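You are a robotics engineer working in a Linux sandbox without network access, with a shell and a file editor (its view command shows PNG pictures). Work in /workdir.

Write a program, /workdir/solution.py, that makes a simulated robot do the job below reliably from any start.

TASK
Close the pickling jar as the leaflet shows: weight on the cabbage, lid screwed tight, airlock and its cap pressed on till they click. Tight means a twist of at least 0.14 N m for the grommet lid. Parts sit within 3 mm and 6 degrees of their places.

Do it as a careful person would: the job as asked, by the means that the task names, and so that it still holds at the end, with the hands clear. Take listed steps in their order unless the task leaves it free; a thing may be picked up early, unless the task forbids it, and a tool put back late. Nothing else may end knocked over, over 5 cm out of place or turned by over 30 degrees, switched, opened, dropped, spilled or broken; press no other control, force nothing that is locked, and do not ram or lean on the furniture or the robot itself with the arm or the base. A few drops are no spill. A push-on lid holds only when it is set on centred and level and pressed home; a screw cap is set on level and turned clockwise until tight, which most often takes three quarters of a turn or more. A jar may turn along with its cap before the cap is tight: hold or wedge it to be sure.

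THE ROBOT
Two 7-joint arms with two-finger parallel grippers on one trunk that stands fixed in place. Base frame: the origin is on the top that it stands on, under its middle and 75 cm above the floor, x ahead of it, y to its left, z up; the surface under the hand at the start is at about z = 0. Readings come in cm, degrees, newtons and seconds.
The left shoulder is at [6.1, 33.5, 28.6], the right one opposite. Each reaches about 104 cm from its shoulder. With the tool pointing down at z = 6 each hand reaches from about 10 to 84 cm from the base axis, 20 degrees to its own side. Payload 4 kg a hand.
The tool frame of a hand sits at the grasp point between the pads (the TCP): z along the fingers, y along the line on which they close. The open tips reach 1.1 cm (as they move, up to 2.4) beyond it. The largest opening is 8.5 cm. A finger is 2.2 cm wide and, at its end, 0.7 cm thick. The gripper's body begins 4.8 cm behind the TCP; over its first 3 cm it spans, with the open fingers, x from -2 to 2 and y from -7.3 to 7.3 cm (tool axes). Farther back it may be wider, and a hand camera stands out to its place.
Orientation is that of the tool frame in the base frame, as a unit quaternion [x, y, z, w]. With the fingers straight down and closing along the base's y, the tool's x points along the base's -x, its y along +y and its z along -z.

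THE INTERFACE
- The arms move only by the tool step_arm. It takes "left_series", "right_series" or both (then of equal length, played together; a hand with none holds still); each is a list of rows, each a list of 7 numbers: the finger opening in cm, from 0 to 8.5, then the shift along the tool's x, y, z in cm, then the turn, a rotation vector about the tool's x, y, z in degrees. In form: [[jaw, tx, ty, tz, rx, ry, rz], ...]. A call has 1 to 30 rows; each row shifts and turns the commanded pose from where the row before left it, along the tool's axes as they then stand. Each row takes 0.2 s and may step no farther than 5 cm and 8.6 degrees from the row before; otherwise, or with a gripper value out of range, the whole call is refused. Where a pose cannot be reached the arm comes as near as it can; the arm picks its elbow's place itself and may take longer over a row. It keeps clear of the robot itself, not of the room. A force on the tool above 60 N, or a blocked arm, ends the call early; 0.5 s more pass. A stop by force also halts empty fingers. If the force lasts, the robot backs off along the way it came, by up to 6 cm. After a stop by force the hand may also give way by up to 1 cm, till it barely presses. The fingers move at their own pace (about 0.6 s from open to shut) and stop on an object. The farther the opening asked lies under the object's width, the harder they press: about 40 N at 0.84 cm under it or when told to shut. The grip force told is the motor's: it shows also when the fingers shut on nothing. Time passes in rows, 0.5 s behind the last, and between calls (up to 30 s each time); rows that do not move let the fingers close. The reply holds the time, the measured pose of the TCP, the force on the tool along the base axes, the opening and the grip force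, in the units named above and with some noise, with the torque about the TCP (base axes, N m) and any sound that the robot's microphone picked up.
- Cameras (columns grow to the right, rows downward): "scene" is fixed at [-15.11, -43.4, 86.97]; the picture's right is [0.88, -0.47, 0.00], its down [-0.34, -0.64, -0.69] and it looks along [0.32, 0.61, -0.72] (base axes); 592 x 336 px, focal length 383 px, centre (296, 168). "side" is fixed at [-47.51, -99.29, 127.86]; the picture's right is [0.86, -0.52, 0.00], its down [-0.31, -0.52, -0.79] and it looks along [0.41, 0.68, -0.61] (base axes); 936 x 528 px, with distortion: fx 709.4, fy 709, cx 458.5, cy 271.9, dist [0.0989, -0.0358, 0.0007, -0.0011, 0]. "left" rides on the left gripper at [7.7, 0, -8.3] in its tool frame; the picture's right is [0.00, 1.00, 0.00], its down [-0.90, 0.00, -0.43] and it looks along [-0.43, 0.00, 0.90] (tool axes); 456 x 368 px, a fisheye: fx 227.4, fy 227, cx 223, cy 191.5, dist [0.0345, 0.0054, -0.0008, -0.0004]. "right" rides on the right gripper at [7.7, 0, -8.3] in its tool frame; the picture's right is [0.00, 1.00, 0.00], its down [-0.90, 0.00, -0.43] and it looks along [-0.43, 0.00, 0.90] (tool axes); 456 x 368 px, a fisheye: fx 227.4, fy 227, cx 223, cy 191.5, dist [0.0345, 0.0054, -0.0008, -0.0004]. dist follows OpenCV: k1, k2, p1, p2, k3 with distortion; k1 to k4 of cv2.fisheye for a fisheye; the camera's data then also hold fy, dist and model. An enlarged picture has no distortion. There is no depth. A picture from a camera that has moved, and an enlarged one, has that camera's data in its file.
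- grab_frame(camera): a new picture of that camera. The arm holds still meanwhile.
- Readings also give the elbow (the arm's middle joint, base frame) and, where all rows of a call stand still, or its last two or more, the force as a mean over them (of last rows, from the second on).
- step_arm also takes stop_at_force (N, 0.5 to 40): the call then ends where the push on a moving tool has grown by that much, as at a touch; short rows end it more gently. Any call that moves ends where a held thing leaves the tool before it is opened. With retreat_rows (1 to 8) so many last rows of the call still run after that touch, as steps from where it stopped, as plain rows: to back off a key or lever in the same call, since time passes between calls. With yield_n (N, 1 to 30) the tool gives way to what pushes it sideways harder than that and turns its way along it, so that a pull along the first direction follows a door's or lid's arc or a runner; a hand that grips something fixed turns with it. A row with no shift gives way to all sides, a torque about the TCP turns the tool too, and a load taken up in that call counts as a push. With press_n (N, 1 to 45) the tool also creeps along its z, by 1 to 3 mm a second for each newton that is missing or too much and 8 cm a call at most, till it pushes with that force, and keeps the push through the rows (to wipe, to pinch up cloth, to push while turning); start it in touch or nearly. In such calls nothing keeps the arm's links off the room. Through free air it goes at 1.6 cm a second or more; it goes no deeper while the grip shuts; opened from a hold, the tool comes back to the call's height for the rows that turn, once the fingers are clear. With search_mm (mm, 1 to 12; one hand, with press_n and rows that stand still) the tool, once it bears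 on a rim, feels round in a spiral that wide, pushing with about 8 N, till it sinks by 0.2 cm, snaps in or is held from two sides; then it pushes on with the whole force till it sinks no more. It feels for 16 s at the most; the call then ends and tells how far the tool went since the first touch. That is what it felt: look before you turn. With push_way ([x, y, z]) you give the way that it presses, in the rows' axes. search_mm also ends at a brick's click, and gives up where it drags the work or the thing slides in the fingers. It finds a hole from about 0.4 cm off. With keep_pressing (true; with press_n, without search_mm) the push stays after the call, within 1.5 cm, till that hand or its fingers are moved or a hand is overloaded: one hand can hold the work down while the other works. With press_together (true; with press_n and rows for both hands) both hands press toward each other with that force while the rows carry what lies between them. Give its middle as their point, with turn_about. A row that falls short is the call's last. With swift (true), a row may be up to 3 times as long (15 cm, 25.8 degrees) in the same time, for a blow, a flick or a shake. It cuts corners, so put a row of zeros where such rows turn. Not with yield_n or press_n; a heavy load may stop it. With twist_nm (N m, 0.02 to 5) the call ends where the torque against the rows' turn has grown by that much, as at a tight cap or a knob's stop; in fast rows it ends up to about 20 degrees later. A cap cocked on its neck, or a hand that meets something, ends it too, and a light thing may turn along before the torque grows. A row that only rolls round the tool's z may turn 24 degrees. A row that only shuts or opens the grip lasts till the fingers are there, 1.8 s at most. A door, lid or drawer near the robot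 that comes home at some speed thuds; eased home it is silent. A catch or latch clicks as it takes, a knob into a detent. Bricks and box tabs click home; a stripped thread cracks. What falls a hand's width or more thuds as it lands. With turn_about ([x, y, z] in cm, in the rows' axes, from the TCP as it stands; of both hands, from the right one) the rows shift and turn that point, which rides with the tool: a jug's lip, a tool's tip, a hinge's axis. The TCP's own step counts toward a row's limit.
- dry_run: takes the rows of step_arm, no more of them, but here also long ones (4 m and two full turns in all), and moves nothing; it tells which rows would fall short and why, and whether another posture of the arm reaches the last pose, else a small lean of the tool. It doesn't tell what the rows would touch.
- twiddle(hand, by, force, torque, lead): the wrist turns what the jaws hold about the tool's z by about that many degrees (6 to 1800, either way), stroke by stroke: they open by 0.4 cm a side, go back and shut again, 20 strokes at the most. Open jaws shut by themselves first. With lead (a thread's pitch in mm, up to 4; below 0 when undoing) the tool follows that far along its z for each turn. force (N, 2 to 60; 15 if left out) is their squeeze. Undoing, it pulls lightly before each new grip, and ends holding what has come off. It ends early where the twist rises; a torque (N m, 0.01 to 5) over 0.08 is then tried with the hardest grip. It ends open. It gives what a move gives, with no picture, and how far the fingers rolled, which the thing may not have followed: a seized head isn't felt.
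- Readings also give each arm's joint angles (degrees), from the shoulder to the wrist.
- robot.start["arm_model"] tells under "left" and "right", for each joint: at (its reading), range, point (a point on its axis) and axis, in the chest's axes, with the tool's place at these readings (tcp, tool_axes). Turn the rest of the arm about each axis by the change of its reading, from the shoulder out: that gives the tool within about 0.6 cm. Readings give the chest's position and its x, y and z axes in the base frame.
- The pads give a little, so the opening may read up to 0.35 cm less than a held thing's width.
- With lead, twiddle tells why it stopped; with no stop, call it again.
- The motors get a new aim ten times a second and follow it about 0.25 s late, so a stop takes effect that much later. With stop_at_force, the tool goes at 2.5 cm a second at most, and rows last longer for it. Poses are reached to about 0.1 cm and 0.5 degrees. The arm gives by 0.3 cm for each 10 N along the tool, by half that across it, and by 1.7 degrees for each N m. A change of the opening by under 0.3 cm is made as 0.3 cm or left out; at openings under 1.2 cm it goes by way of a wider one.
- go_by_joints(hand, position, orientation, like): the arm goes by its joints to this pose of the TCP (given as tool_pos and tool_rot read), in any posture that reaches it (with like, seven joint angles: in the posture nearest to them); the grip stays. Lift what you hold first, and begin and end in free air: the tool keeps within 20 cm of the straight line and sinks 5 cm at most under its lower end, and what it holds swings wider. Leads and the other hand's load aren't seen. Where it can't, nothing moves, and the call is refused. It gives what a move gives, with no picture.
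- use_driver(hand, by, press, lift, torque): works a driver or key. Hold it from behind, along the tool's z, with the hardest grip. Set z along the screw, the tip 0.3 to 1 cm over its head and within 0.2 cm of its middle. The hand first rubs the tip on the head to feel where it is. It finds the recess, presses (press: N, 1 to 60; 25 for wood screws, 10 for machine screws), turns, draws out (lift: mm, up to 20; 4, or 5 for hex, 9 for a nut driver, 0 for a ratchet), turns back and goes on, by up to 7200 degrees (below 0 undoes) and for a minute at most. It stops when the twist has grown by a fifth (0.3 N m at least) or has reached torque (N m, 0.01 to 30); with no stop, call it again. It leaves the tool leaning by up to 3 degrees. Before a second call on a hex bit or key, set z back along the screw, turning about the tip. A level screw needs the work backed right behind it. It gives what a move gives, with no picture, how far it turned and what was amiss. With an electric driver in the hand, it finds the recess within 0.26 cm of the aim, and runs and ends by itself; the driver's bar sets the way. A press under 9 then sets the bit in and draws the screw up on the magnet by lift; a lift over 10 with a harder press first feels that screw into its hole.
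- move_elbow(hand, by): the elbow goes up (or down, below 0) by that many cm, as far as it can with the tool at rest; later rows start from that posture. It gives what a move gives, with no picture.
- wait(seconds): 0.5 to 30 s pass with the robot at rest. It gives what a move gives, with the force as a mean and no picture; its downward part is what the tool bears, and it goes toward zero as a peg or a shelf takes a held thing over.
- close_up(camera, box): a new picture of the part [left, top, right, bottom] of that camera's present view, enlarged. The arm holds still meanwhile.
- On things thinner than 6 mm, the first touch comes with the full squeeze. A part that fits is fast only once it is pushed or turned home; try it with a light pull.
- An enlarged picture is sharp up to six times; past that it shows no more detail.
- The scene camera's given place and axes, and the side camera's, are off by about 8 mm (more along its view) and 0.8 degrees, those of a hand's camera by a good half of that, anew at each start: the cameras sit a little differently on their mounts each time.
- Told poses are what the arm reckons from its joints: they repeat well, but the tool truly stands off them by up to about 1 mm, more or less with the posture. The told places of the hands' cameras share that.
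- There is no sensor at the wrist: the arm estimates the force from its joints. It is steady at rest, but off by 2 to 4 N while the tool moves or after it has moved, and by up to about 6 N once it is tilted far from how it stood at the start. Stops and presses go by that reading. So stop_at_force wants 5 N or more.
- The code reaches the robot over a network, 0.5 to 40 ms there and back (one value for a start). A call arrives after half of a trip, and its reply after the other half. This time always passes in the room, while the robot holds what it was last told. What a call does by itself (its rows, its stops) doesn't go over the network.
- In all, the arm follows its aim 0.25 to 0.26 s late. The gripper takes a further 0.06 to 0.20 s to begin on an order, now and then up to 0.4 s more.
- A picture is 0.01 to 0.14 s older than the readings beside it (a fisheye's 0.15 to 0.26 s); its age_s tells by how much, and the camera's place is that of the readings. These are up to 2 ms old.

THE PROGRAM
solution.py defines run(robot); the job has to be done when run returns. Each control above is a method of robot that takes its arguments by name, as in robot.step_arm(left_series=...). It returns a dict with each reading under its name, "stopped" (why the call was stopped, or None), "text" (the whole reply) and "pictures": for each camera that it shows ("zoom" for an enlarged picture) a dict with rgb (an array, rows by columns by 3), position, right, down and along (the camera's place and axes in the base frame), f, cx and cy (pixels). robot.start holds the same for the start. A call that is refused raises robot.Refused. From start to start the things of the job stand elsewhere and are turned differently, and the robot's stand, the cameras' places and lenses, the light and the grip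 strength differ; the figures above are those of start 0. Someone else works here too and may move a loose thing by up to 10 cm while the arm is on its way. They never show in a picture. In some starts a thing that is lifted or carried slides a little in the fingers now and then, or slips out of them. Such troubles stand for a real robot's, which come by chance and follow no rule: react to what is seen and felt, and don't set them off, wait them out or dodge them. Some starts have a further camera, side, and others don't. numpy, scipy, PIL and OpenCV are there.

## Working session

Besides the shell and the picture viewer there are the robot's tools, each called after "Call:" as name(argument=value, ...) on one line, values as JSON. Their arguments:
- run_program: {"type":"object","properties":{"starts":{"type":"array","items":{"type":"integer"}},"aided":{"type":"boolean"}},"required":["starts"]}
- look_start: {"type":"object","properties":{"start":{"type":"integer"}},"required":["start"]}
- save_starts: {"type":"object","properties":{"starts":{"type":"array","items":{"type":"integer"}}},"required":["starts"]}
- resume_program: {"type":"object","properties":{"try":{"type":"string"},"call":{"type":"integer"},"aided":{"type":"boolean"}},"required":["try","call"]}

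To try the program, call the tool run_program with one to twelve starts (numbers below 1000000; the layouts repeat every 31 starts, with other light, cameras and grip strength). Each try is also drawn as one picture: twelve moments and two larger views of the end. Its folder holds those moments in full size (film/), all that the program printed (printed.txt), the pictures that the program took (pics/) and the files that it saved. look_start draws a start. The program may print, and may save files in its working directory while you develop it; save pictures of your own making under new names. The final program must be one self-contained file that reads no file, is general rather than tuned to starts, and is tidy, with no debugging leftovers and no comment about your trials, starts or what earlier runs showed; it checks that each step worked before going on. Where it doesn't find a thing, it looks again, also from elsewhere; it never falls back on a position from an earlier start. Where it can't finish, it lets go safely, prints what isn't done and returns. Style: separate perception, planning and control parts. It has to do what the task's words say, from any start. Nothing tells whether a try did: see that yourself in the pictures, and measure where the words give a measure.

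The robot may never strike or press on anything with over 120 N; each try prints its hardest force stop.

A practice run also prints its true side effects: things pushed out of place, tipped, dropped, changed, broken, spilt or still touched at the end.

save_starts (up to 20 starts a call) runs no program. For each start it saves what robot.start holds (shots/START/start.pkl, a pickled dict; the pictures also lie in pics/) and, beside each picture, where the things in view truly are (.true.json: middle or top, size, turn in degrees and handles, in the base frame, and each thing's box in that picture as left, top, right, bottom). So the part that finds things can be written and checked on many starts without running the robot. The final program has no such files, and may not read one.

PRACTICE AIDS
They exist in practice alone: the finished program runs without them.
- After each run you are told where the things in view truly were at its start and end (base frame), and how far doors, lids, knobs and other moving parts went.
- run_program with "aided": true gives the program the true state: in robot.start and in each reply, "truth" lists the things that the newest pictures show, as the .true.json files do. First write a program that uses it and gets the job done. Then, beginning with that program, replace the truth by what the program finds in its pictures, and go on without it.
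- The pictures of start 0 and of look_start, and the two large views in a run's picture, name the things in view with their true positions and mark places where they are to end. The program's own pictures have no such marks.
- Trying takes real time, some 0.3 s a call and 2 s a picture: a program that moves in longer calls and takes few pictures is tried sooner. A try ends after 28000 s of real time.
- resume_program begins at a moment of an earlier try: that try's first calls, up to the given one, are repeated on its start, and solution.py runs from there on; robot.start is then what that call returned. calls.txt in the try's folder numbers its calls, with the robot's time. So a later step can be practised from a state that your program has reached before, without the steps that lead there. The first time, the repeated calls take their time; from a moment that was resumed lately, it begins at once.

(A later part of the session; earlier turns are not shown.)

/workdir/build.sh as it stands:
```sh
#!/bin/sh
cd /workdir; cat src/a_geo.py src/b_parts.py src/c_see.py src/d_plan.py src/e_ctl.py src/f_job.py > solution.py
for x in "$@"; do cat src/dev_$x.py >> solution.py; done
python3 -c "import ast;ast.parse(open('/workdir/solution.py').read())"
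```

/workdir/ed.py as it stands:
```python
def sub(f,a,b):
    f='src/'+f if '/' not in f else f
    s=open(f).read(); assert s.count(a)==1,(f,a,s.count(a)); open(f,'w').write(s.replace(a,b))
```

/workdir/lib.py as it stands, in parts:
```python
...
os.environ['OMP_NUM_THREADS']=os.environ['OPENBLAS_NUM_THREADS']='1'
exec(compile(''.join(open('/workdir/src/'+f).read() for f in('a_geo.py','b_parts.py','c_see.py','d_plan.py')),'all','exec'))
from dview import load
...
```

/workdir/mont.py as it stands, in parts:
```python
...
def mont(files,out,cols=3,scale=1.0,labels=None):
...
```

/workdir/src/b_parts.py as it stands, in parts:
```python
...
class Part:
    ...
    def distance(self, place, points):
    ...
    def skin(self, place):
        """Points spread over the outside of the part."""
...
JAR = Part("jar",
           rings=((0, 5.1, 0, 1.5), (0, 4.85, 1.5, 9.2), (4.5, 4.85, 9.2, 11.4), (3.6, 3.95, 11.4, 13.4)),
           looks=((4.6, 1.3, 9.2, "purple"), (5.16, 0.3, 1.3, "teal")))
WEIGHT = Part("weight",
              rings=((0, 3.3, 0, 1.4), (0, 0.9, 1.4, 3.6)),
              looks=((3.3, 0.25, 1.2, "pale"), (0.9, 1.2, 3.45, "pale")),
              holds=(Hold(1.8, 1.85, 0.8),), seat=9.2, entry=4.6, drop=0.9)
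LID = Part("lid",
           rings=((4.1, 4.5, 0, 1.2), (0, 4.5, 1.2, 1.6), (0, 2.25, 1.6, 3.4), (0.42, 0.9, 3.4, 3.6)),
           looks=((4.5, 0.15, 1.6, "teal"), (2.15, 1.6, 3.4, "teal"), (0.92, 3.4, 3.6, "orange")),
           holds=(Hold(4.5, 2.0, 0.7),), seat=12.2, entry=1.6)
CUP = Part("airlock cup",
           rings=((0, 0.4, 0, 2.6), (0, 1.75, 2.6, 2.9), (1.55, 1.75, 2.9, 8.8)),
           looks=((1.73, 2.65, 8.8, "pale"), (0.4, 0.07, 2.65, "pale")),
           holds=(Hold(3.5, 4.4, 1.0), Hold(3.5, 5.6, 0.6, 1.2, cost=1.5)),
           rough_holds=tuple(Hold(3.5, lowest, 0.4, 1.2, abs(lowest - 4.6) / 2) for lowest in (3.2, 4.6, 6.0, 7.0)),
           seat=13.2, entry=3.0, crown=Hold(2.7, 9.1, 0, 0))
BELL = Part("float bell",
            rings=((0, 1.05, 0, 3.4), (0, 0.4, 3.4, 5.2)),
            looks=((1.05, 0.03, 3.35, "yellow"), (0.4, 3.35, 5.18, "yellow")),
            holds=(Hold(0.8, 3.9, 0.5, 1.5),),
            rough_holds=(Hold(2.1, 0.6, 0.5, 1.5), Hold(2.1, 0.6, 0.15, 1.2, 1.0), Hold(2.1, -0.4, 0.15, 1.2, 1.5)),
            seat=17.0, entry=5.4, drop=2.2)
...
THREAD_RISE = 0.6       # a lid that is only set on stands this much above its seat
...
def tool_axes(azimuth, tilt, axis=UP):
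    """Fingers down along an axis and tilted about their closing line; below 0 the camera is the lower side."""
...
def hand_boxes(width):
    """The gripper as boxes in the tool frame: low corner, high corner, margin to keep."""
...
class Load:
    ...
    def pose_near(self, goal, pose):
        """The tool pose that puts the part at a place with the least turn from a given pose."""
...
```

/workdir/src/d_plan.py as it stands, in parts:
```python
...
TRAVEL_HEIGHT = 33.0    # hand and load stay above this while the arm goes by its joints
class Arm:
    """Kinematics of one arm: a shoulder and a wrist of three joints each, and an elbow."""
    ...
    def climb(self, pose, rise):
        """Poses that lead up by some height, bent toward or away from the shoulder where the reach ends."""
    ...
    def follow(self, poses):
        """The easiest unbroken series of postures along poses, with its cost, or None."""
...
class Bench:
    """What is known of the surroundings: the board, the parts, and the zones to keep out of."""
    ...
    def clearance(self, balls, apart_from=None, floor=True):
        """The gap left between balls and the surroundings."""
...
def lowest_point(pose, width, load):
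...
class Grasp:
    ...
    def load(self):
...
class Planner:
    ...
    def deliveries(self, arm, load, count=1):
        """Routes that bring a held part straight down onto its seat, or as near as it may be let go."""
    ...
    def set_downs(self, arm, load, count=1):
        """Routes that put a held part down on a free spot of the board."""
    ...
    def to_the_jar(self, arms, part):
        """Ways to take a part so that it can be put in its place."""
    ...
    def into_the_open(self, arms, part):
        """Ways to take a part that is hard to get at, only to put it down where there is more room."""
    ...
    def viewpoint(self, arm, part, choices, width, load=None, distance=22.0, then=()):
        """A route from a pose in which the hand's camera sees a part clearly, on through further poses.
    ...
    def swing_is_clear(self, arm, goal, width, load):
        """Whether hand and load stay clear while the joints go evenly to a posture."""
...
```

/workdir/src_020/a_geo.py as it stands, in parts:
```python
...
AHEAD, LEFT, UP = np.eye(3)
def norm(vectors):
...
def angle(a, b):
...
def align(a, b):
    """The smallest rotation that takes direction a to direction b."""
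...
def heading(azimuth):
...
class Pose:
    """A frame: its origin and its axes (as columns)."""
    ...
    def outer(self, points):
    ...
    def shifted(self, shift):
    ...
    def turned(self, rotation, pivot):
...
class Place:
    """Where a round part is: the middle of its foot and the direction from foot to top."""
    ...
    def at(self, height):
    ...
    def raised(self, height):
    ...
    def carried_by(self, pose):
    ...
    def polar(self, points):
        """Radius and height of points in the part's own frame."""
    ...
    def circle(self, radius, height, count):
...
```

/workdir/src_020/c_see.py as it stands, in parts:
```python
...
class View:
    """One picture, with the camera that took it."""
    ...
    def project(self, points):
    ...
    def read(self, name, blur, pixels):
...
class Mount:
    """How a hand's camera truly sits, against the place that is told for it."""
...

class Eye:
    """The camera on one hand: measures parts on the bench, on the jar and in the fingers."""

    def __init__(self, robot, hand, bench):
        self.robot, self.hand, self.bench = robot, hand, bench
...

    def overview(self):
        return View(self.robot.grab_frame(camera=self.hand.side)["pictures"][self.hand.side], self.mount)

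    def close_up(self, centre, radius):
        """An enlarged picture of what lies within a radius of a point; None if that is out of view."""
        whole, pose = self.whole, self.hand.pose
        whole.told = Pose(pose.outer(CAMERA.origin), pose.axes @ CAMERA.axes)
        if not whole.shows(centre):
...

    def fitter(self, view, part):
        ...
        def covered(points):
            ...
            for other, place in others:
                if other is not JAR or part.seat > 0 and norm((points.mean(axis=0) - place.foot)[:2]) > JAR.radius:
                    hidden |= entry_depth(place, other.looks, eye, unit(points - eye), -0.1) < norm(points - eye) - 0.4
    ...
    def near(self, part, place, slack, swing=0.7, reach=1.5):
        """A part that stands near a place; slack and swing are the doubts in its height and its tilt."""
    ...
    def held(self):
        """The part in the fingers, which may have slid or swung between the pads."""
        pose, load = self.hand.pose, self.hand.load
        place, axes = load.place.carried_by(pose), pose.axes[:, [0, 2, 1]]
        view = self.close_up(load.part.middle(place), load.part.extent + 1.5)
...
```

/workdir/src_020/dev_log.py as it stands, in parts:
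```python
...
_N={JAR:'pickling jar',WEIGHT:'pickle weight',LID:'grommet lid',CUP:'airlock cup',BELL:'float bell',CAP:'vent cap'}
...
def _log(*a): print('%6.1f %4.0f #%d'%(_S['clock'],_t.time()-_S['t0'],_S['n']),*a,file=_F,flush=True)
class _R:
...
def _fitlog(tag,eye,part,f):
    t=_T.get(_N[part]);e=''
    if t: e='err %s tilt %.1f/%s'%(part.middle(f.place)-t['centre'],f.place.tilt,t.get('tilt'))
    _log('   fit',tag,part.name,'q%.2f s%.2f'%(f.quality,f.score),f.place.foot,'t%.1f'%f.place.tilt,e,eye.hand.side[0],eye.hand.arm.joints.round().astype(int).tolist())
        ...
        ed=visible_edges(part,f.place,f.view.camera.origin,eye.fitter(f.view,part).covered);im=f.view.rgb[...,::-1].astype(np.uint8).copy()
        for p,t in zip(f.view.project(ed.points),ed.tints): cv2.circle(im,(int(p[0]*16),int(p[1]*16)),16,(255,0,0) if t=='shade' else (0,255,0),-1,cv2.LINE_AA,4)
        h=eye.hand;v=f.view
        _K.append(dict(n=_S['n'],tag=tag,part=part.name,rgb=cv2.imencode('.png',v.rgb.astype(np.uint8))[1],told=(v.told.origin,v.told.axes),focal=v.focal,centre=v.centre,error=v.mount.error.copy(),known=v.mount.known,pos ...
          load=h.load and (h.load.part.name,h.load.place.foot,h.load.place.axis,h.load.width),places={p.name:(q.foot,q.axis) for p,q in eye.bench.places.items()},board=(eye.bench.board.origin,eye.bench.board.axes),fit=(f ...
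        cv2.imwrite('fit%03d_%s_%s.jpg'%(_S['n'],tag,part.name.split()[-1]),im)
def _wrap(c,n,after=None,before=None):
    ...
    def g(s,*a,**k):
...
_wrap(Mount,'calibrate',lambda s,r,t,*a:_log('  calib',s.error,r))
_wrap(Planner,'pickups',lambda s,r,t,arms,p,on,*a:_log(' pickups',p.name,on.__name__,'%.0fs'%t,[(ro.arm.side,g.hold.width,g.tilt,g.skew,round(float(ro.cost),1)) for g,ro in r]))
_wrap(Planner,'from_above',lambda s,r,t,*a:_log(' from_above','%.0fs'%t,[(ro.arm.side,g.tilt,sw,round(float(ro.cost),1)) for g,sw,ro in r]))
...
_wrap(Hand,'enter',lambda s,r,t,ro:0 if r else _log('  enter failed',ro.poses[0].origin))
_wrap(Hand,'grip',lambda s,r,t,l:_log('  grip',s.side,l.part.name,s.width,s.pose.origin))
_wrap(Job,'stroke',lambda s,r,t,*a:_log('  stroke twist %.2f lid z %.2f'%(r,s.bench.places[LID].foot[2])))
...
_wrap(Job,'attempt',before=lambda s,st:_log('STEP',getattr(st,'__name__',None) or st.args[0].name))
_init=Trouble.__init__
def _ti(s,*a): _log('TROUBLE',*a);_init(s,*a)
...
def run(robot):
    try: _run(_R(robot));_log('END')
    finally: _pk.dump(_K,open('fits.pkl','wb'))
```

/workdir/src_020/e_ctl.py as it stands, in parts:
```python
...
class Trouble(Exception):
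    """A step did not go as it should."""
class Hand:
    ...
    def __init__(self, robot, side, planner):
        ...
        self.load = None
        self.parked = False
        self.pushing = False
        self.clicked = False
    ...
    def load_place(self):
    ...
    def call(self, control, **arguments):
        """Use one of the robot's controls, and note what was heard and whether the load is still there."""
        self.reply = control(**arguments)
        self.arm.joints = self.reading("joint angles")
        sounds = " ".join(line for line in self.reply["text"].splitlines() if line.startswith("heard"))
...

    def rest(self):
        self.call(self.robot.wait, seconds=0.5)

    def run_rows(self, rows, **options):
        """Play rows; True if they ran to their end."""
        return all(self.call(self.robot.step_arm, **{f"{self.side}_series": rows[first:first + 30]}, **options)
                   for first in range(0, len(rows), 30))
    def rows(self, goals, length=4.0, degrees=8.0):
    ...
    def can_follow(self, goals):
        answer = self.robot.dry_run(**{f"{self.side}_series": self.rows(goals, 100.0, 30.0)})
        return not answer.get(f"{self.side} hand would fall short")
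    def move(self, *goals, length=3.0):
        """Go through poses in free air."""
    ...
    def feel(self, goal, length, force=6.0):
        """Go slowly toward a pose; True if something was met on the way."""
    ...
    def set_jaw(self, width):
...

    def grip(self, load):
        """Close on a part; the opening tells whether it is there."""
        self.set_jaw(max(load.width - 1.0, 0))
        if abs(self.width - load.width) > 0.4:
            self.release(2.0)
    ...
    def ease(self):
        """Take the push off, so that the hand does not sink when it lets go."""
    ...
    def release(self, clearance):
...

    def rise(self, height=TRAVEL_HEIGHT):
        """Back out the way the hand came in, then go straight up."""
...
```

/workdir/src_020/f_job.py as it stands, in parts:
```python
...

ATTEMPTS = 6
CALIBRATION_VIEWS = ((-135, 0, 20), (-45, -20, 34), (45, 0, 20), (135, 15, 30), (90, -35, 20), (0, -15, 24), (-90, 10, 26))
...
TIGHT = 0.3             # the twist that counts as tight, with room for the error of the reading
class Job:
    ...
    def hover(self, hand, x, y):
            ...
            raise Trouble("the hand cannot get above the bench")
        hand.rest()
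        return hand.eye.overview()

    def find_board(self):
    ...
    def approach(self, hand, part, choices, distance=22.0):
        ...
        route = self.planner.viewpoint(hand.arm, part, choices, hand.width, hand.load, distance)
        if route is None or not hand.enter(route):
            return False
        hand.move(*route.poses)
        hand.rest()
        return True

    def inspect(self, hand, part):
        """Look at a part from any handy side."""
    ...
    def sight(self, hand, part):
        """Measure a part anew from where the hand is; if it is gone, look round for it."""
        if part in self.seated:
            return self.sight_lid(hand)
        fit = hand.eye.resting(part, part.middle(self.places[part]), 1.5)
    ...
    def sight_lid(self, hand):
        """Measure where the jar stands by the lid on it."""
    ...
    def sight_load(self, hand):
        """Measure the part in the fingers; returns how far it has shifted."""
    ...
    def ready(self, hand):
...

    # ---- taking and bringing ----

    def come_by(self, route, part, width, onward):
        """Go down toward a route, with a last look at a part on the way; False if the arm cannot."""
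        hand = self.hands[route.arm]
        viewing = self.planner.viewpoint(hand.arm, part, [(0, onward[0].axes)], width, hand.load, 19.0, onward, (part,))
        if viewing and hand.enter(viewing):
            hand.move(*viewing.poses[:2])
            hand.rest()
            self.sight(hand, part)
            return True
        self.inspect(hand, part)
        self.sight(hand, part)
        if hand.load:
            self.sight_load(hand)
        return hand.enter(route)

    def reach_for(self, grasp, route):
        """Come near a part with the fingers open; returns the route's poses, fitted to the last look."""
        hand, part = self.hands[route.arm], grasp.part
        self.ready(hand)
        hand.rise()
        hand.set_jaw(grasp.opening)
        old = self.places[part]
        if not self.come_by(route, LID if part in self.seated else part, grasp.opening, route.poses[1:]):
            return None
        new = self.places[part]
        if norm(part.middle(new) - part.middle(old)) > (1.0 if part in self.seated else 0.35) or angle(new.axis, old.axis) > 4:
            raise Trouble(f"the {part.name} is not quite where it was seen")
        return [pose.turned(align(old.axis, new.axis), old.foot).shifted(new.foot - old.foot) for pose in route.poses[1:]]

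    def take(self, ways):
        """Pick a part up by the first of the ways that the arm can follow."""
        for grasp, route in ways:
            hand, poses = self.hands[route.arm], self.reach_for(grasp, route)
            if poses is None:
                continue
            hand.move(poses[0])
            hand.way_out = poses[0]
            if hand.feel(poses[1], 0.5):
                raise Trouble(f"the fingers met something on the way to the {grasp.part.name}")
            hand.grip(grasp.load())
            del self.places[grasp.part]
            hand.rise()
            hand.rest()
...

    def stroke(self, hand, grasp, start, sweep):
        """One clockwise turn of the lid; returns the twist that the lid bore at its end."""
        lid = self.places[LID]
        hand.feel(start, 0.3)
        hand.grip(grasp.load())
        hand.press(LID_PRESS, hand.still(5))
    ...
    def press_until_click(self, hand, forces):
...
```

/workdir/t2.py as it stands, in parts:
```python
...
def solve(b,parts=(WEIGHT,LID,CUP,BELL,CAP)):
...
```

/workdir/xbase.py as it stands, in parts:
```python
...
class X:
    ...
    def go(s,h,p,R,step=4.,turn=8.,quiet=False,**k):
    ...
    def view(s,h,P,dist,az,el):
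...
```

```bash
cd /workdir && cat > t8.py <<'E'
from lib import *
L=pickle.load(open('runs/022_start0/log.pkl','rb'));ims=[]
for e in L:
    v=View(e['pic'],Mount());im=v.rgb[...,::-1].astype(np.uint8).copy();s=e['state']
    if e['tag'][0]=='y':
        P=Pose(np.array(s['right_tool_pos']),Rotation.from_quat(s['right_tool_rot']).as_matrix())
        for lo,hi,m in hand_boxes(8.5):
            C=np.array(list(itertools.product(*zip(lo,hi))));px=v.project(P.outer(C))
            for i,j in itertools.combinations(range(8),2):
                if bin(i^j).count('1')==1: cv2.line(im,tuple((px[i]*16).astype(int).tolist()),tuple((px[j]*16).astype(int).tolist()),(0,255,0),1,cv2.LINE_AA,4)
    if e['tag']=='base':
        for z in(0,10,20,28):
            for p in v.project(Place(np.array([6,-33,0.]),UP).circle(4.7,z,40)): cv2.circle(im,(int(p[0]),int(p[1])),1,(0,255,0),-1)
    ims.append(im)
print([i.shape for i in ims])
mont([cv2.resize(i,(520,int(520*i.shape[0]/i.shape[1]))) for i in ims],'v/a.png',3,1,[e['tag'] for e in L])
E
python3 t8.py
```

```text
[(526, 936, 3), (526, 936, 3), (526, 936, 3), (526, 936, 3), (526, 936, 3)]
```

View /workdir/v/a.png

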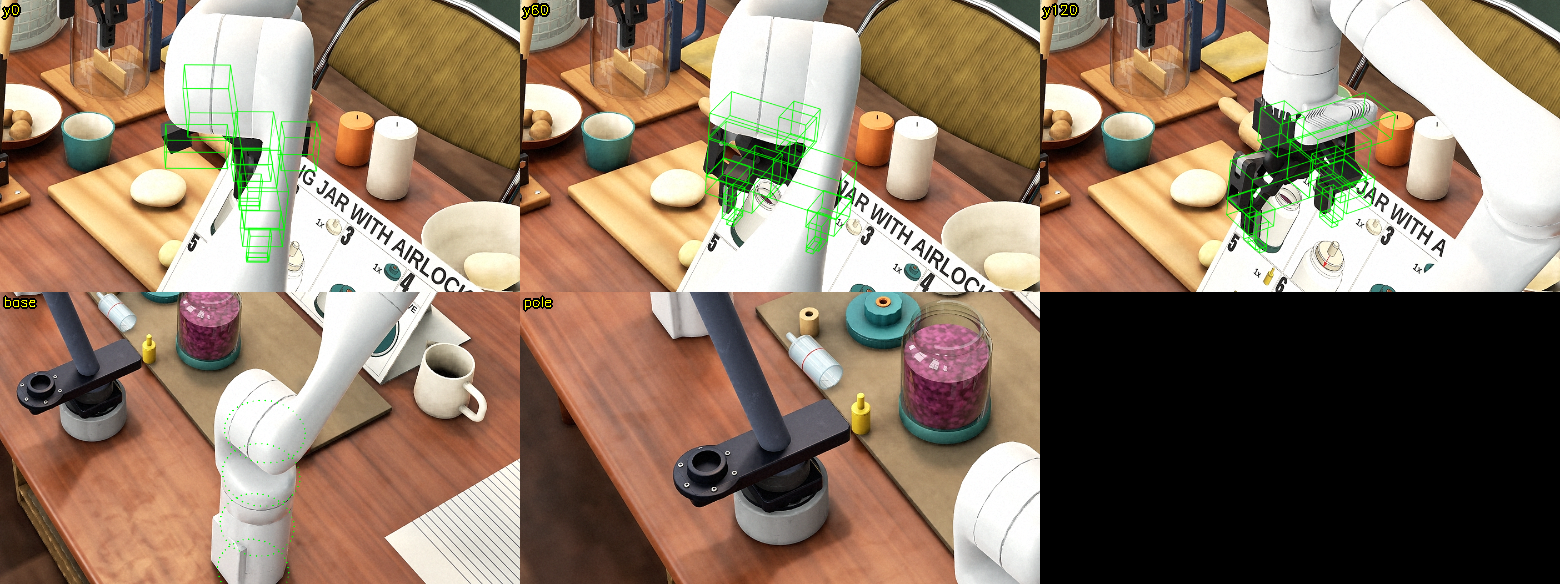

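```bash
cd /workdir && cat > t10.py <<'E'
from t2 import *
def layout(seed):
    r=np.random.default_rng(seed);b=Bench()
    o=np.array([[25.5,3],[25.5,3],[25.5,-2],[25.5,-2],[25.5,-37],[25.5,-37],[30.2,-31],[30.2,-31],[30,8],[25.6,-10.6]][r.integers(10)])
    b.board=Pose(np.array([*o,0]),np.eye(3));b.places={JAR:Place(np.array([*(o+[-3.5,-1]),1.1]),UP)}
    rng={WEIGHT:((0,10),(-22,18)),LID:((-2,9),(9,21)),CUP:((-13.3,-4),(0,25)),BELL:((-15.5,0),(-22,17)),CAP:((-13.5,-1),(-24.5,8))}
    for p,(xs,ys) in rng.items():
        for _ in range(999):
            c=np.array([r.uniform(*xs),r.uniform(*ys)]);pl=Place(np.array([*(o+c),1.1]),UP)
            if p is CUP: a=heading(r.uniform(0,360));pl=Place(np.array([*(o+c),2.85])-4.4*a,a)
            if p is BELL and c[0]<-13: a=heading(180+r.uniform(-6,6));pl=Place(np.array([o[0]-16.7,o[1]+c[1],1.05])-2.6*a,a)
            S=p.skin(pl)
            if b.clearance(np.column_stack([S,np.zeros(len(S))]),None,False)>.7: break
        b.places[p]=pl
    return b
if __name__=='__main__':
  for seed in range(int(sys.argv[1]),int(sys.argv[2])):
    b=layout(seed);o=b.board.origin;ok,s=solve(b,(CUP,BELL,CAP));print(seed,o[:2],s,flush=True)
E
(python3 t10.py 0 45 > v/s0.txt &) ; timeout 560 python3 t10.py 45 90 > v/s1.txt; cat v/s0.txt v/s1.txt | grep -c .;  cat v/s0.txt v/s1.txt | grep "NONE\|RELOC"
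```

```text
90
4 [ 30.2 -31. ]  cup l t81 c5.2 1s | bell RELOC r t-107* c9.6 3s |  cap r t-15 c2.9 1s
11 [25.5  3. ]  cup RELOC r t65* c11.8 10s | bell r t0 c3.4 1s | vent cap NONE 8s [13.72  4.11  2.1 ] [0. 0. 1.]
19 [ 25.5 -37. ]  cup r t-65 c6.5 1s | bell RELOC r t-107* c9.2 5s |  cap r t-15 c2.5 1s
24 [25.5 -2. ] airlock cup NONE 13s [15.72  2.4   2.85] [-0.62 -0.78  0.  ] | bell r t-20 c4.6 1s |  cap l t0 c2.8 2s
25 [ 25.5 -37. ] airlock cup NONE 8s [ 13.33 -31.36   2.85] [ 0.11 -0.99  0.  ] | bell r t-15 c3.6 1s |  cap r t0 c3.3 0s
27 [25.5  3. ]  cup RELOC r t-107 c7.4 4s | bell r t0 c1.7 0s |  cap r t-10 c2.8 1s
31 [ 25.5 -37. ]  cup RELOC l t-55* c14.7 13s | bell r t0 c4.2 1s |  cap r t-15 c3.4 1s
35 [25.5  3. ]  cup RELOC r t-90* c7.0 5s | bell r t0 c3.9 1s |  cap r t5 c2.2 2s
38 [25.5 -2. ]  cup r t-81 c5.1 2s | bell RELOC r t99 c6.1 5s |  cap l t-20 c4.5 3s
42 [25.5  3. ]  cup r t-90 c4.9 1s | bell RELOC r t99 c5.5 4s |  cap r t0 c2.6 1s
46 [ 25.5 -37. ]  cup RELOC r t55k-15 c11.2 8s | bell RELOC r t-107* c9.2 10s |  cap r t-27 c3.8 1s
47 [25.5  3. ]  cup RELOC r t-81* c8.7 4s | bell r t0 c1.9 1s | vent cap NONE 11s [14.42 -1.67  2.1 ] [0. 0. 1.]
50 [ 30.2 -31. ]  cup RELOC l t107* c10.0 5s | bell r t-27 c5.1 1s |  cap r t10 c2.8 1s
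54 [25.5 -2. ]  cup r t-81 c5.5 2s | bell r t10 c3.3 1s | vent cap NONE 9s [14.17 -1.51  2.1 ] [0. 0. 1.]
55 [ 25.6 -10.6]  cup RELOC r t99* c10.1 4s | bell r t-27 c5.0 2s |  cap r t-15 c1.8 1s
58 [ 25.5 -37. ]  cup RELOC r t107* c8.6 3s | bell r t-27 c5.2 2s |  cap r t10 c2.9 1s
61 [ 25.5 -37. ]  cup r t-65 c5.6 2s | float bell NONE 4s [ 12.98 -32.27   3.7 ] [0. 0. 1.] |  cap r t-27 c3.9 1s
65 [25.5  3. ]  cup RELOC r t-107k-40 c11.9 12s | bell l t-73 c8.5 2s |  cap r t0 c3.0 0s
72 [ 25.6 -10.6] airlock cup NONE 24s [15.19  3.73  2.85] [0.95 0.32 0.  ] | bell l t-73 c7.2 2s |  cap l t0 c2.6 1s
76 [ 25.5 -37. ]  cup RELOC l t81* c10.7 10s | bell RELOC r t55*k15 c10.9 4s |  cap r t-10 c2.6 1s
80 [ 25.6 -10.6]  cup RELOC r t81* c9.1 3s | bell r t-15 c4.5 1s |  cap l t-5 c4.1 1s
81 [25.5  3. ]  cup RELOC r t55* c11.3 16s | float bell NONE 8s [ 8.8  -0.79  1.05] [-1.   0.1  0. ] |  cap r t-10 c2.6 1s
82 [ 30.2 -31. ]  cup l t90 c5.9 1s | float bell NONE 6s [ 13.5  -29.45   1.05] [-1.    0.02  0.  ] |  cap r t-20 c3.0 1s
86 [ 25.6 -10.6]  cup RELOC r t99* c9.4 4s | bell RELOC l t99* c10.8 7s |  cap r t-20 c3.3 1s
88 [ 25.5 -37. ]  cup r t65 c5.5 1s | bell r t-27 c5.2 1s | vent cap NONE 4s [ 14.29 -34.29   2.1 ] [0. 0. 1.]
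```

```bash
cd /workdir && python3 - <<'E'
import ed
s=open('src/e_ctl.py').read()
s=s[:s.index("    def rise(self")]+'''    def back_out(self):
        """Take any push off, and go back the way the hand came in."""
        self.ease()
        way_out, self.way_out = self.way_out, None
        if way_out:
            self.run_rows(self.rows([way_out], 1.5))

    def rise(self, height=TRAVEL_HEIGHT):
        self.back_out()
        missing = height - lowest_point(self.pose, self.width, self.load)
        if missing > 0.7:
            self.run_rows(self.rows(self.arm.climb(self.pose, missing)))

    def swing(self, pose, joints):
        """Go by the joints to a pose in free air; False if the robot will not."""
        self.parked = False
        try:
            return self.call(self.robot.go_by_joints, hand=self.side, position=pose.origin.tolist(),
                             orientation=Rotation.from_matrix(pose.axes).as_quat().tolist(), like=joints.tolist())
        except self.robot.Refused:
            return False

    def go_high(self, position):
        pose = Pose(np.array(position, float), tool_axes(0, 0))
        followed = self.arm.follow([pose])
        return followed is not None and self.swing(pose, followed[1][0])

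    def go_home(self):
        return self.go_high((32, 0.7 * self.arm.shoulder[1], 45))

    def park(self):
        """Stand by, high up and to the arm's own side."""
        if not self.parked:
            spot = (22, 2 * self.arm.shoulder[1], 50)
            self.rise(TRAVEL_HEIGHT + 6)
            self.parked = self.go_high(spot) or (self.go_home() and self.go_high(spot))

    def enter(self, route):
        """Travel to the first pose of a route; False if the arm cannot get there or cannot follow it.

        A load goes low and on straight lines where that is possible.
        """
        self.back_out()
        crossings = self.planner.crossings(self.arm, self.pose, route.poses[0], self.width, self.load) if self.load else []
        way = next((poses for poses in crossings if self.can_follow(poses + route.poses[1:])), None)
        if way is None:
            self.rise()
            way, joints = route.lead, route.joints
            if not (self.planner.swing_is_clear(self.arm, joints, self.width, self.load) and self.swing(way[0], joints)):
                if not (self.go_home() and (self.swing(way[0].shifted(6 * UP), joints) or self.swing(way[0], joints))):
                    return False
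            if not self.can_follow(way + route.poses[1:]):
                return False
        self.move(*way)
        return True
'''
s=s.replace("self.rows(goals, 100.0, 30.0)}","self.rows(goals, 100.0, 30.0)[:30]}")
s=s.replace('''    def grip(self, load):
        """Close on a part; the opening tells whether it is there."""
        self.set_jaw(max(load.width - 1.0, 0))
        if abs(self.width - load.width) > 0.4:''','''    def grip(self, grasp):
        """Close on a part; the opening tells whether it is there."""
        load = grasp.load()
        self.set_jaw(max(load.width - 1.0, 0))
        if not load.width - 0.4 < self.width < grasp.span + 0.4:''')
open('src/e_ctl.py','w').write(s)

s=open('src/f_job.py').read()
a=s.index("    # ---- taking and bringing ----");b=s.index("    def stroke(self")
s=s[:a]+'''    # ---- taking and bringing ----

    def come_by(self, route, part):
        """Go to the first pose of a route, with a last look at a part on the way; False if the arm cannot."""
        hand, old = self.hands[route.arm], self.places[part]
        choices = [(0, route.poses[0].axes)]
        viewing = self.planner.viewpoint(hand.arm, part, choices, hand.width, hand.load, 19.0, route.poses)
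        on_the_way = viewing is not None and hand.enter(viewing)
        if not on_the_way:
            self.inspect(hand, part)
        self.sight(hand, part)
        new = self.places[part]
        leeway = 0.8 if part is JAR or part in self.seated else 0.3
        if norm(part.middle(new) - part.middle(old)) > leeway or angle(new.axis, old.axis) > 4:
            raise Trouble(f"the {part.name} is not quite where it was seen")
        if on_the_way:
            hand.move(*viewing.poses[1:3])
        return on_the_way or hand.enter(route)

    def reach_for(self, grasp, route):
        """Come near a part with the fingers open; returns the pose at which to close them, or None."""
        hand, part = self.hands[route.arm], grasp.part
        self.ready(hand)
        hand.rise()
        hand.set_jaw(grasp.opening)
        old = self.places[part]
        if not self.come_by(route, LID if part in self.seated and LID in self.seated else part):
            return None
        new, middle = self.places[part], part.middle(old)
        start, pose = (pose.turned(align(old.axis, new.axis), middle).shifted(part.middle(new) - middle)
                       for pose in route.poses[:2])
        hand.move(start)
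        hand.way_out = start
        return pose

    def take(self, ways):
        """Pick a part up by the first of the ways that the arm can follow."""
        for grasp, route in ways:
            hand, pose = self.hands[route.arm], self.reach_for(grasp, route)
            if pose is None:
                continue
            if hand.feel(pose, 0.5):
                raise Trouble(f"the fingers met something on the way to the {grasp.part.name}")
            hand.grip(grasp)
            del self.places[grasp.part]
            hand.back_out()
            return hand
        return None

    def put_down(self, hand):
        """Set the held part on a free spot of the board."""
        part = hand.load.part
        route = next((route for route in self.planner.set_downs(hand.arm, hand.load, 3) if hand.enter(route)), None)
        if route is None:
            raise Trouble(f"there is no room to put the {part.name} down")
        hand.way_out = route.poses[0]
        hand.feel(route.poses[1].shifted(-0.3 * UP), 0.15)
        self.places[part] = hand.load_place
        hand.release(1.5)
        self.inspect(hand, part)
        self.sight(hand, part)

    def fetch(self, part):
        """The hand that holds a part so that it can be brought to the jar."""
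        for hand in self.hands.values():
            if hand.load and self.planner.deliveries(hand.arm, hand.load):
                return hand
            if hand.load:
                self.put_down(hand)
        for _ in range(3):
            hand = self.take(self.planner.to_the_jar(self.arms, part))
            if hand and self.sight_load(hand) < 0.7:
                return hand
            hand = hand or self.take(self.planner.into_the_open(self.arms, part))
            if hand is None:
                break
            self.put_down(hand)
        self.inspect(self.right, part)
        self.sight(self.right, part)
        raise Trouble(f"the {part.name} is out of the fingers' reach")

    def bring(self, hand):
        """Carry the held part over the jar and line it up; returns the tool's pose at the end of its way down."""
        part = hand.load.part
        for route in self.planner.deliveries(hand.arm, hand.load, 3):
            hover, end = (hand.load.place.carried_by(pose).foot[2] - self.places[JAR].foot[2] for pose in route.poses)
            if not self.come_by(route, LID if LID in self.seated else JAR):
                continue
            for _ in range(3):
                hand.move(hand.load.pose_near(self.places[JAR].raised(hover), route.poses[0]))
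                if self.sight_load(hand) < 0.3:
                    break
            hand.way_out = hand.load.pose_near(self.places[JAR].raised(hover), route.poses[0])
            hand.move(hand.way_out.shifted(-1.5 * UP))
            return hand.way_out.shifted((end - hover) * UP)
        raise Trouble(f"the arm cannot bring the {part.name} to the jar")

    def standing_off(self, hand):
        """How far the held part is above its seat."""
        return hand.load_place.foot[2] - self.places[JAR].at(hand.load.part.seat)[2]

    def let_go(self, hand, above=0.0):
        part = hand.load.part
        self.seated.add(part)
        self.places[part] = self.places[JAR].raised(part.seat + above)
        hand.release(1.0)
        hand.back_out()

    def check(self, hand, part):
        """See that a part sits where it should."""
        hand.rest()
        hand.eye.near(part, self.places[part], 0.05, 0.5)
        self.inspect(hand, part)
        self.sight(hand, LID if LID in self.seated else JAR)
        hand.eye.near(part, self.places[part], 0.05, 0.5)

    # ---- the steps ----

    def lay_in(self, part):
        """Lower a part to its seat, or as near as the fingers can go, and let it go."""
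        hand = self.fetch(part)
        pose = self.bring(hand)
        if hand.feel(pose, 0.3) and hand.pose.origin[2] > pose.origin[2] + 0.6:
            raise Trouble(f"the {part.name} caught on the way in")
        self.let_go(hand)
        self.check(hand, part)

    def set_lid(self):
        hand = self.fetch(LID)
        pose = self.bring(hand)
        if not hand.feel(pose.shifted(-0.3 * UP), 0.15) or self.standing_off(hand) > THREAD_RISE + 0.35:
            raise Trouble("the lid did not come to sit on the thread")
        self.let_go(hand, THREAD_RISE)

'''+s[b:]
open('src/f_job.py','w').write(s)
ed.sub('f_job.py',"hand.grip(grasp.load())\n        hand.press","hand.grip(grasp)\n        hand.press")
ed.sub('f_job.py','''            hand, poses = self.hands[route.arm], self.reach_for(grasp, route)
            if poses is None:
                continue
            hand.move(poses[0].shifted(2.5 * UP))
            for _ in range(0, 1000, sweep):
                if self.stroke(hand, grasp, grasp.load().pose_near(self.places[LID], poses[0]), sweep) >= TIGHT:
                    hand.rise()
''','''            hand, pose = self.hands[route.arm], self.reach_for(grasp, route)
            if pose is None:
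                continue
            for _ in range(0, 1000, sweep):
                if self.stroke(hand, grasp, grasp.load().pose_near(self.places[LID], pose), sweep) >= TIGHT:
                    hand.back_out()
''')
ed.sub('f_job.py','''        hand.feel(start, 0.3)
        hand.grip(grasp)''','''        if hand.feel(start, 0.3):
            raise Trouble("the fingers met something on the way to the lid")
        hand.way_out = None
        hand.grip(grasp)''')
ed.sub('f_job.py','''                    hand.back_out()
                    self.places[LID]''','''                    hand.move(hand.pose.shifted(3.5 * UP))
                    self.places[LID]''')
ed.sub('f_job.py','''            hand, poses = self.hands[route.arm], self.reach_for(grasp, route)
            if poses is None:
                continue
            hand.set_jaw(part.crown.width)
            hand.move(poses[0].shifted(1.5 * UP))
            hand.clicked = False
            hand.feel(poses[0].shifted(-0.5 * UP), 0.2)
            clicked = self.press_until_click(hand, (20, 30, 38, 45, 45))
            hand.rise()
''','''            hand, pose = self.hands[route.arm], self.reach_for(grasp, route)
            if pose is None:
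                continue
            hand.clicked = False
            hand.feel(pose.shifted(-0.8 * UP), 0.2)
            clicked = self.press_until_click(hand, (20, 30, 38, 45, 45))
            hand.back_out()
''')
ed.sub('f_job.py','''        if route is None or not hand.enter(route):
            return False
        hand.move(*route.poses)
        hand.rest()
        return True
''','''        return route is not None and hand.enter(route)
''')
ed.sub('f_job.py','''        hand.rest()
        return hand.eye.overview()''','''        return hand.eye.overview()''')
ed.sub('f_job.py','''        hand.rest()
        hand.eye.near(part, self.places[part], 0.05, 0.5)
''','''        hand.eye.near(part, self.places[part], 0.05, 0.5)
''')
ed.sub('f_job.py',"        if part in self.seated:\n            return self.sight_lid(hand)","        if part is LID and part in self.seated:\n            return self.sight_lid(hand)")
ed.sub('f_job.py',"ATTEMPTS = 6","ATTEMPTS = 8")
# the eye waits for the arm to come to rest
ed.sub('e_ctl.py','''    def rest(self):
        self.call(self.robot.wait, seconds=0.5)
''','''    def rest(self):
        """Let the arm settle, unless it has done so since it last moved."""
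        if not self.settled:
            self.call(self.robot.wait, seconds=0.5)
            self.settled = True
''')
ed.sub('e_ctl.py',"        self.reply = control(**arguments)\n","        self.reply, self.settled = control(**arguments), False\n")
ed.sub('e_ctl.py',"        self.parked = False\n        self.pushing","        self.settled = True\n        self.parked = False\n        self.pushing")
ed.sub('c_see.py','''    def overview(self):
''','''    def overview(self):
        self.hand.rest()
''')
ed.sub('c_see.py','''        whole, pose = self.whole, self.hand.pose
''','''        self.hand.rest()
        whole, pose = self.whole, self.hand.pose
''')
ed.sub('c_see.py','''        pose, load = self.hand.pose, self.hand.load
        place, axes''','''        self.hand.rest()
        pose, load = self.hand.pose, self.hand.load
        place, axes''')
ed.sub('c_see.py',"if other is not JAR or part.seat > 0 and norm((points.mean(axis=0) - place.foot)[:2]) > JAR.radius:","if other not in (JAR, CUP) or other.distance(place, points).min() > 1.5:")
ed.sub('c_see.py',"\n\n\nclass Eye","\n\nclass Eye")
# dev log
ed.sub('dev_log.py',"for p,t in zip(f.view.project(ed.points),ed.tints): cv2.circle(im,(int(p[0]*16),int(p[1]*16)),16,(255,0,0) if t=='shade'","for p,tt in zip(f.view.project(ed.points),ed.tints): cv2.circle(im,(int(p[0]*16),int(p[1]*16)),16,(255,0,0) if tt=='shade'")
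ed.sub('dev_log.py',"truth=t))","truth=t,all={k:(x['centre'],x.get('tilt')) for k,x in _T.items() if k in _N.values()},seated=[p.name for p in _S['job'].seated]))")
ed.sub('dev_log.py',"lambda s,r,t,arms,p,on,*a:","lambda s,r,t,arms,p,h,k,on,*a:")
ed.sub('dev_log.py',"_init=Trouble.__init__","""_wrap(Job,'do',before=lambda s:_S.update(job=s))
_wrap(Hand,'move',lambda s,r,t,*g,**k:_log('    move err',s.pose.origin-g[-1].origin) if s.load or norm(s.pose.origin-g[-1].origin)>.2 else 0)
_wrap(Hand,'swing',lambda s,r,t,*g:_log('    swing with load',r) if s.load else 0)
_init=Trouble.__init__""")
ed.sub('dev_log.py',"    finally: _pk","    except Exception:\n        import traceback;_log('CRASH',traceback.format_exc())\n    finally: _pk")
ed.sub('dev_log.py',"lambda s,r,t,l:_log('  grip',s.side,l.part.name","lambda s,r,t,l:_log('  grip',s.side,l.part.name")
ed.sub('dev_log.py'," e='err %s tilt %.1f/%s'%(part.middle(f.place)-t['centre'],f.place.tilt,t.get('tilt'))"," e='err %s true tilt %s'%(part.middle(f.place)-t['centre'],t.get('tilt'))+(' offjar %s'%(np.subtract(t['centre'],_T[_N[JAR]]['centre'])[:2]) if t['centre'][2]>10 else '')")
E
grep -n "other not in" -A2 src/c_see.py; ./build.sh log; python3 -c "
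import pickle
st=pickle.load(open('shots/0/start.pkl','rb'))
exec(open('lib.py').read())
for s in('right','left'):
    a=Arm(st,s)
    for p in[(32,.7*a.shoulder[1],45),(22,2*a.shoulder[1],50)]: print(a.follow([Pose(np.array(p),tool_axes(0,0))]))
"; python3 - <<'E'
import json
t=json.load(open('/workdir/shots/0/pics/000_scene.true.json'))['things'][0];print(t)
E
```

```text
364:                if other not in (JAR, CUP) or other.distance(place, points).min() > 1.5:
365-                    hidden |= entry_depth(place, other.looks, eye, unit(points - eye), -0.1) < norm(points - eye) - 0.4
366-            return hidden
(np.float64(0.6061768307637704), array([[ 20.86,  -4.29,   0.  ,  84.4 ,  -0.  ,  99.89, 159.11]]))
(np.float64(1.7750482524501936), array([[ -64.14,    9.86,    0.  ,   59.84,   -0.  ,  110.29, -115.89]]))
(np.float64(1.3503060360840227), array([[ 20.85,  -4.32,  -0.  ,  84.43,   0.01,  99.88, 159.18]]))
(np.float64(1.3512372323439243), array([[ -64.15,    9.79,   -0.  ,   59.94,   -0.01,  110.26, -115.83]]))
{'name': 'pickling jar', 'centre': [22.0, 2.0, 7.8], 'size': [10.2, 10.2, 13.4], 'yaw': -90.0, 'tilt': 0, 'foot_top_z': [1.1, 14.5], 'box': [320, 191, 364, 252]}
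```

```bash
cd /workdir && python3 - <<'E'
import ed
ed.sub('c_see.py',"if other not in (JAR, CUP) or other.distance(place, points).min() > 1.5:","if (part, other) not in ((WEIGHT, JAR), (BELL, CUP)) or place.polar(points)[0].min() > other.radius:")
E
./build.sh log
```

```text
(no output)
```

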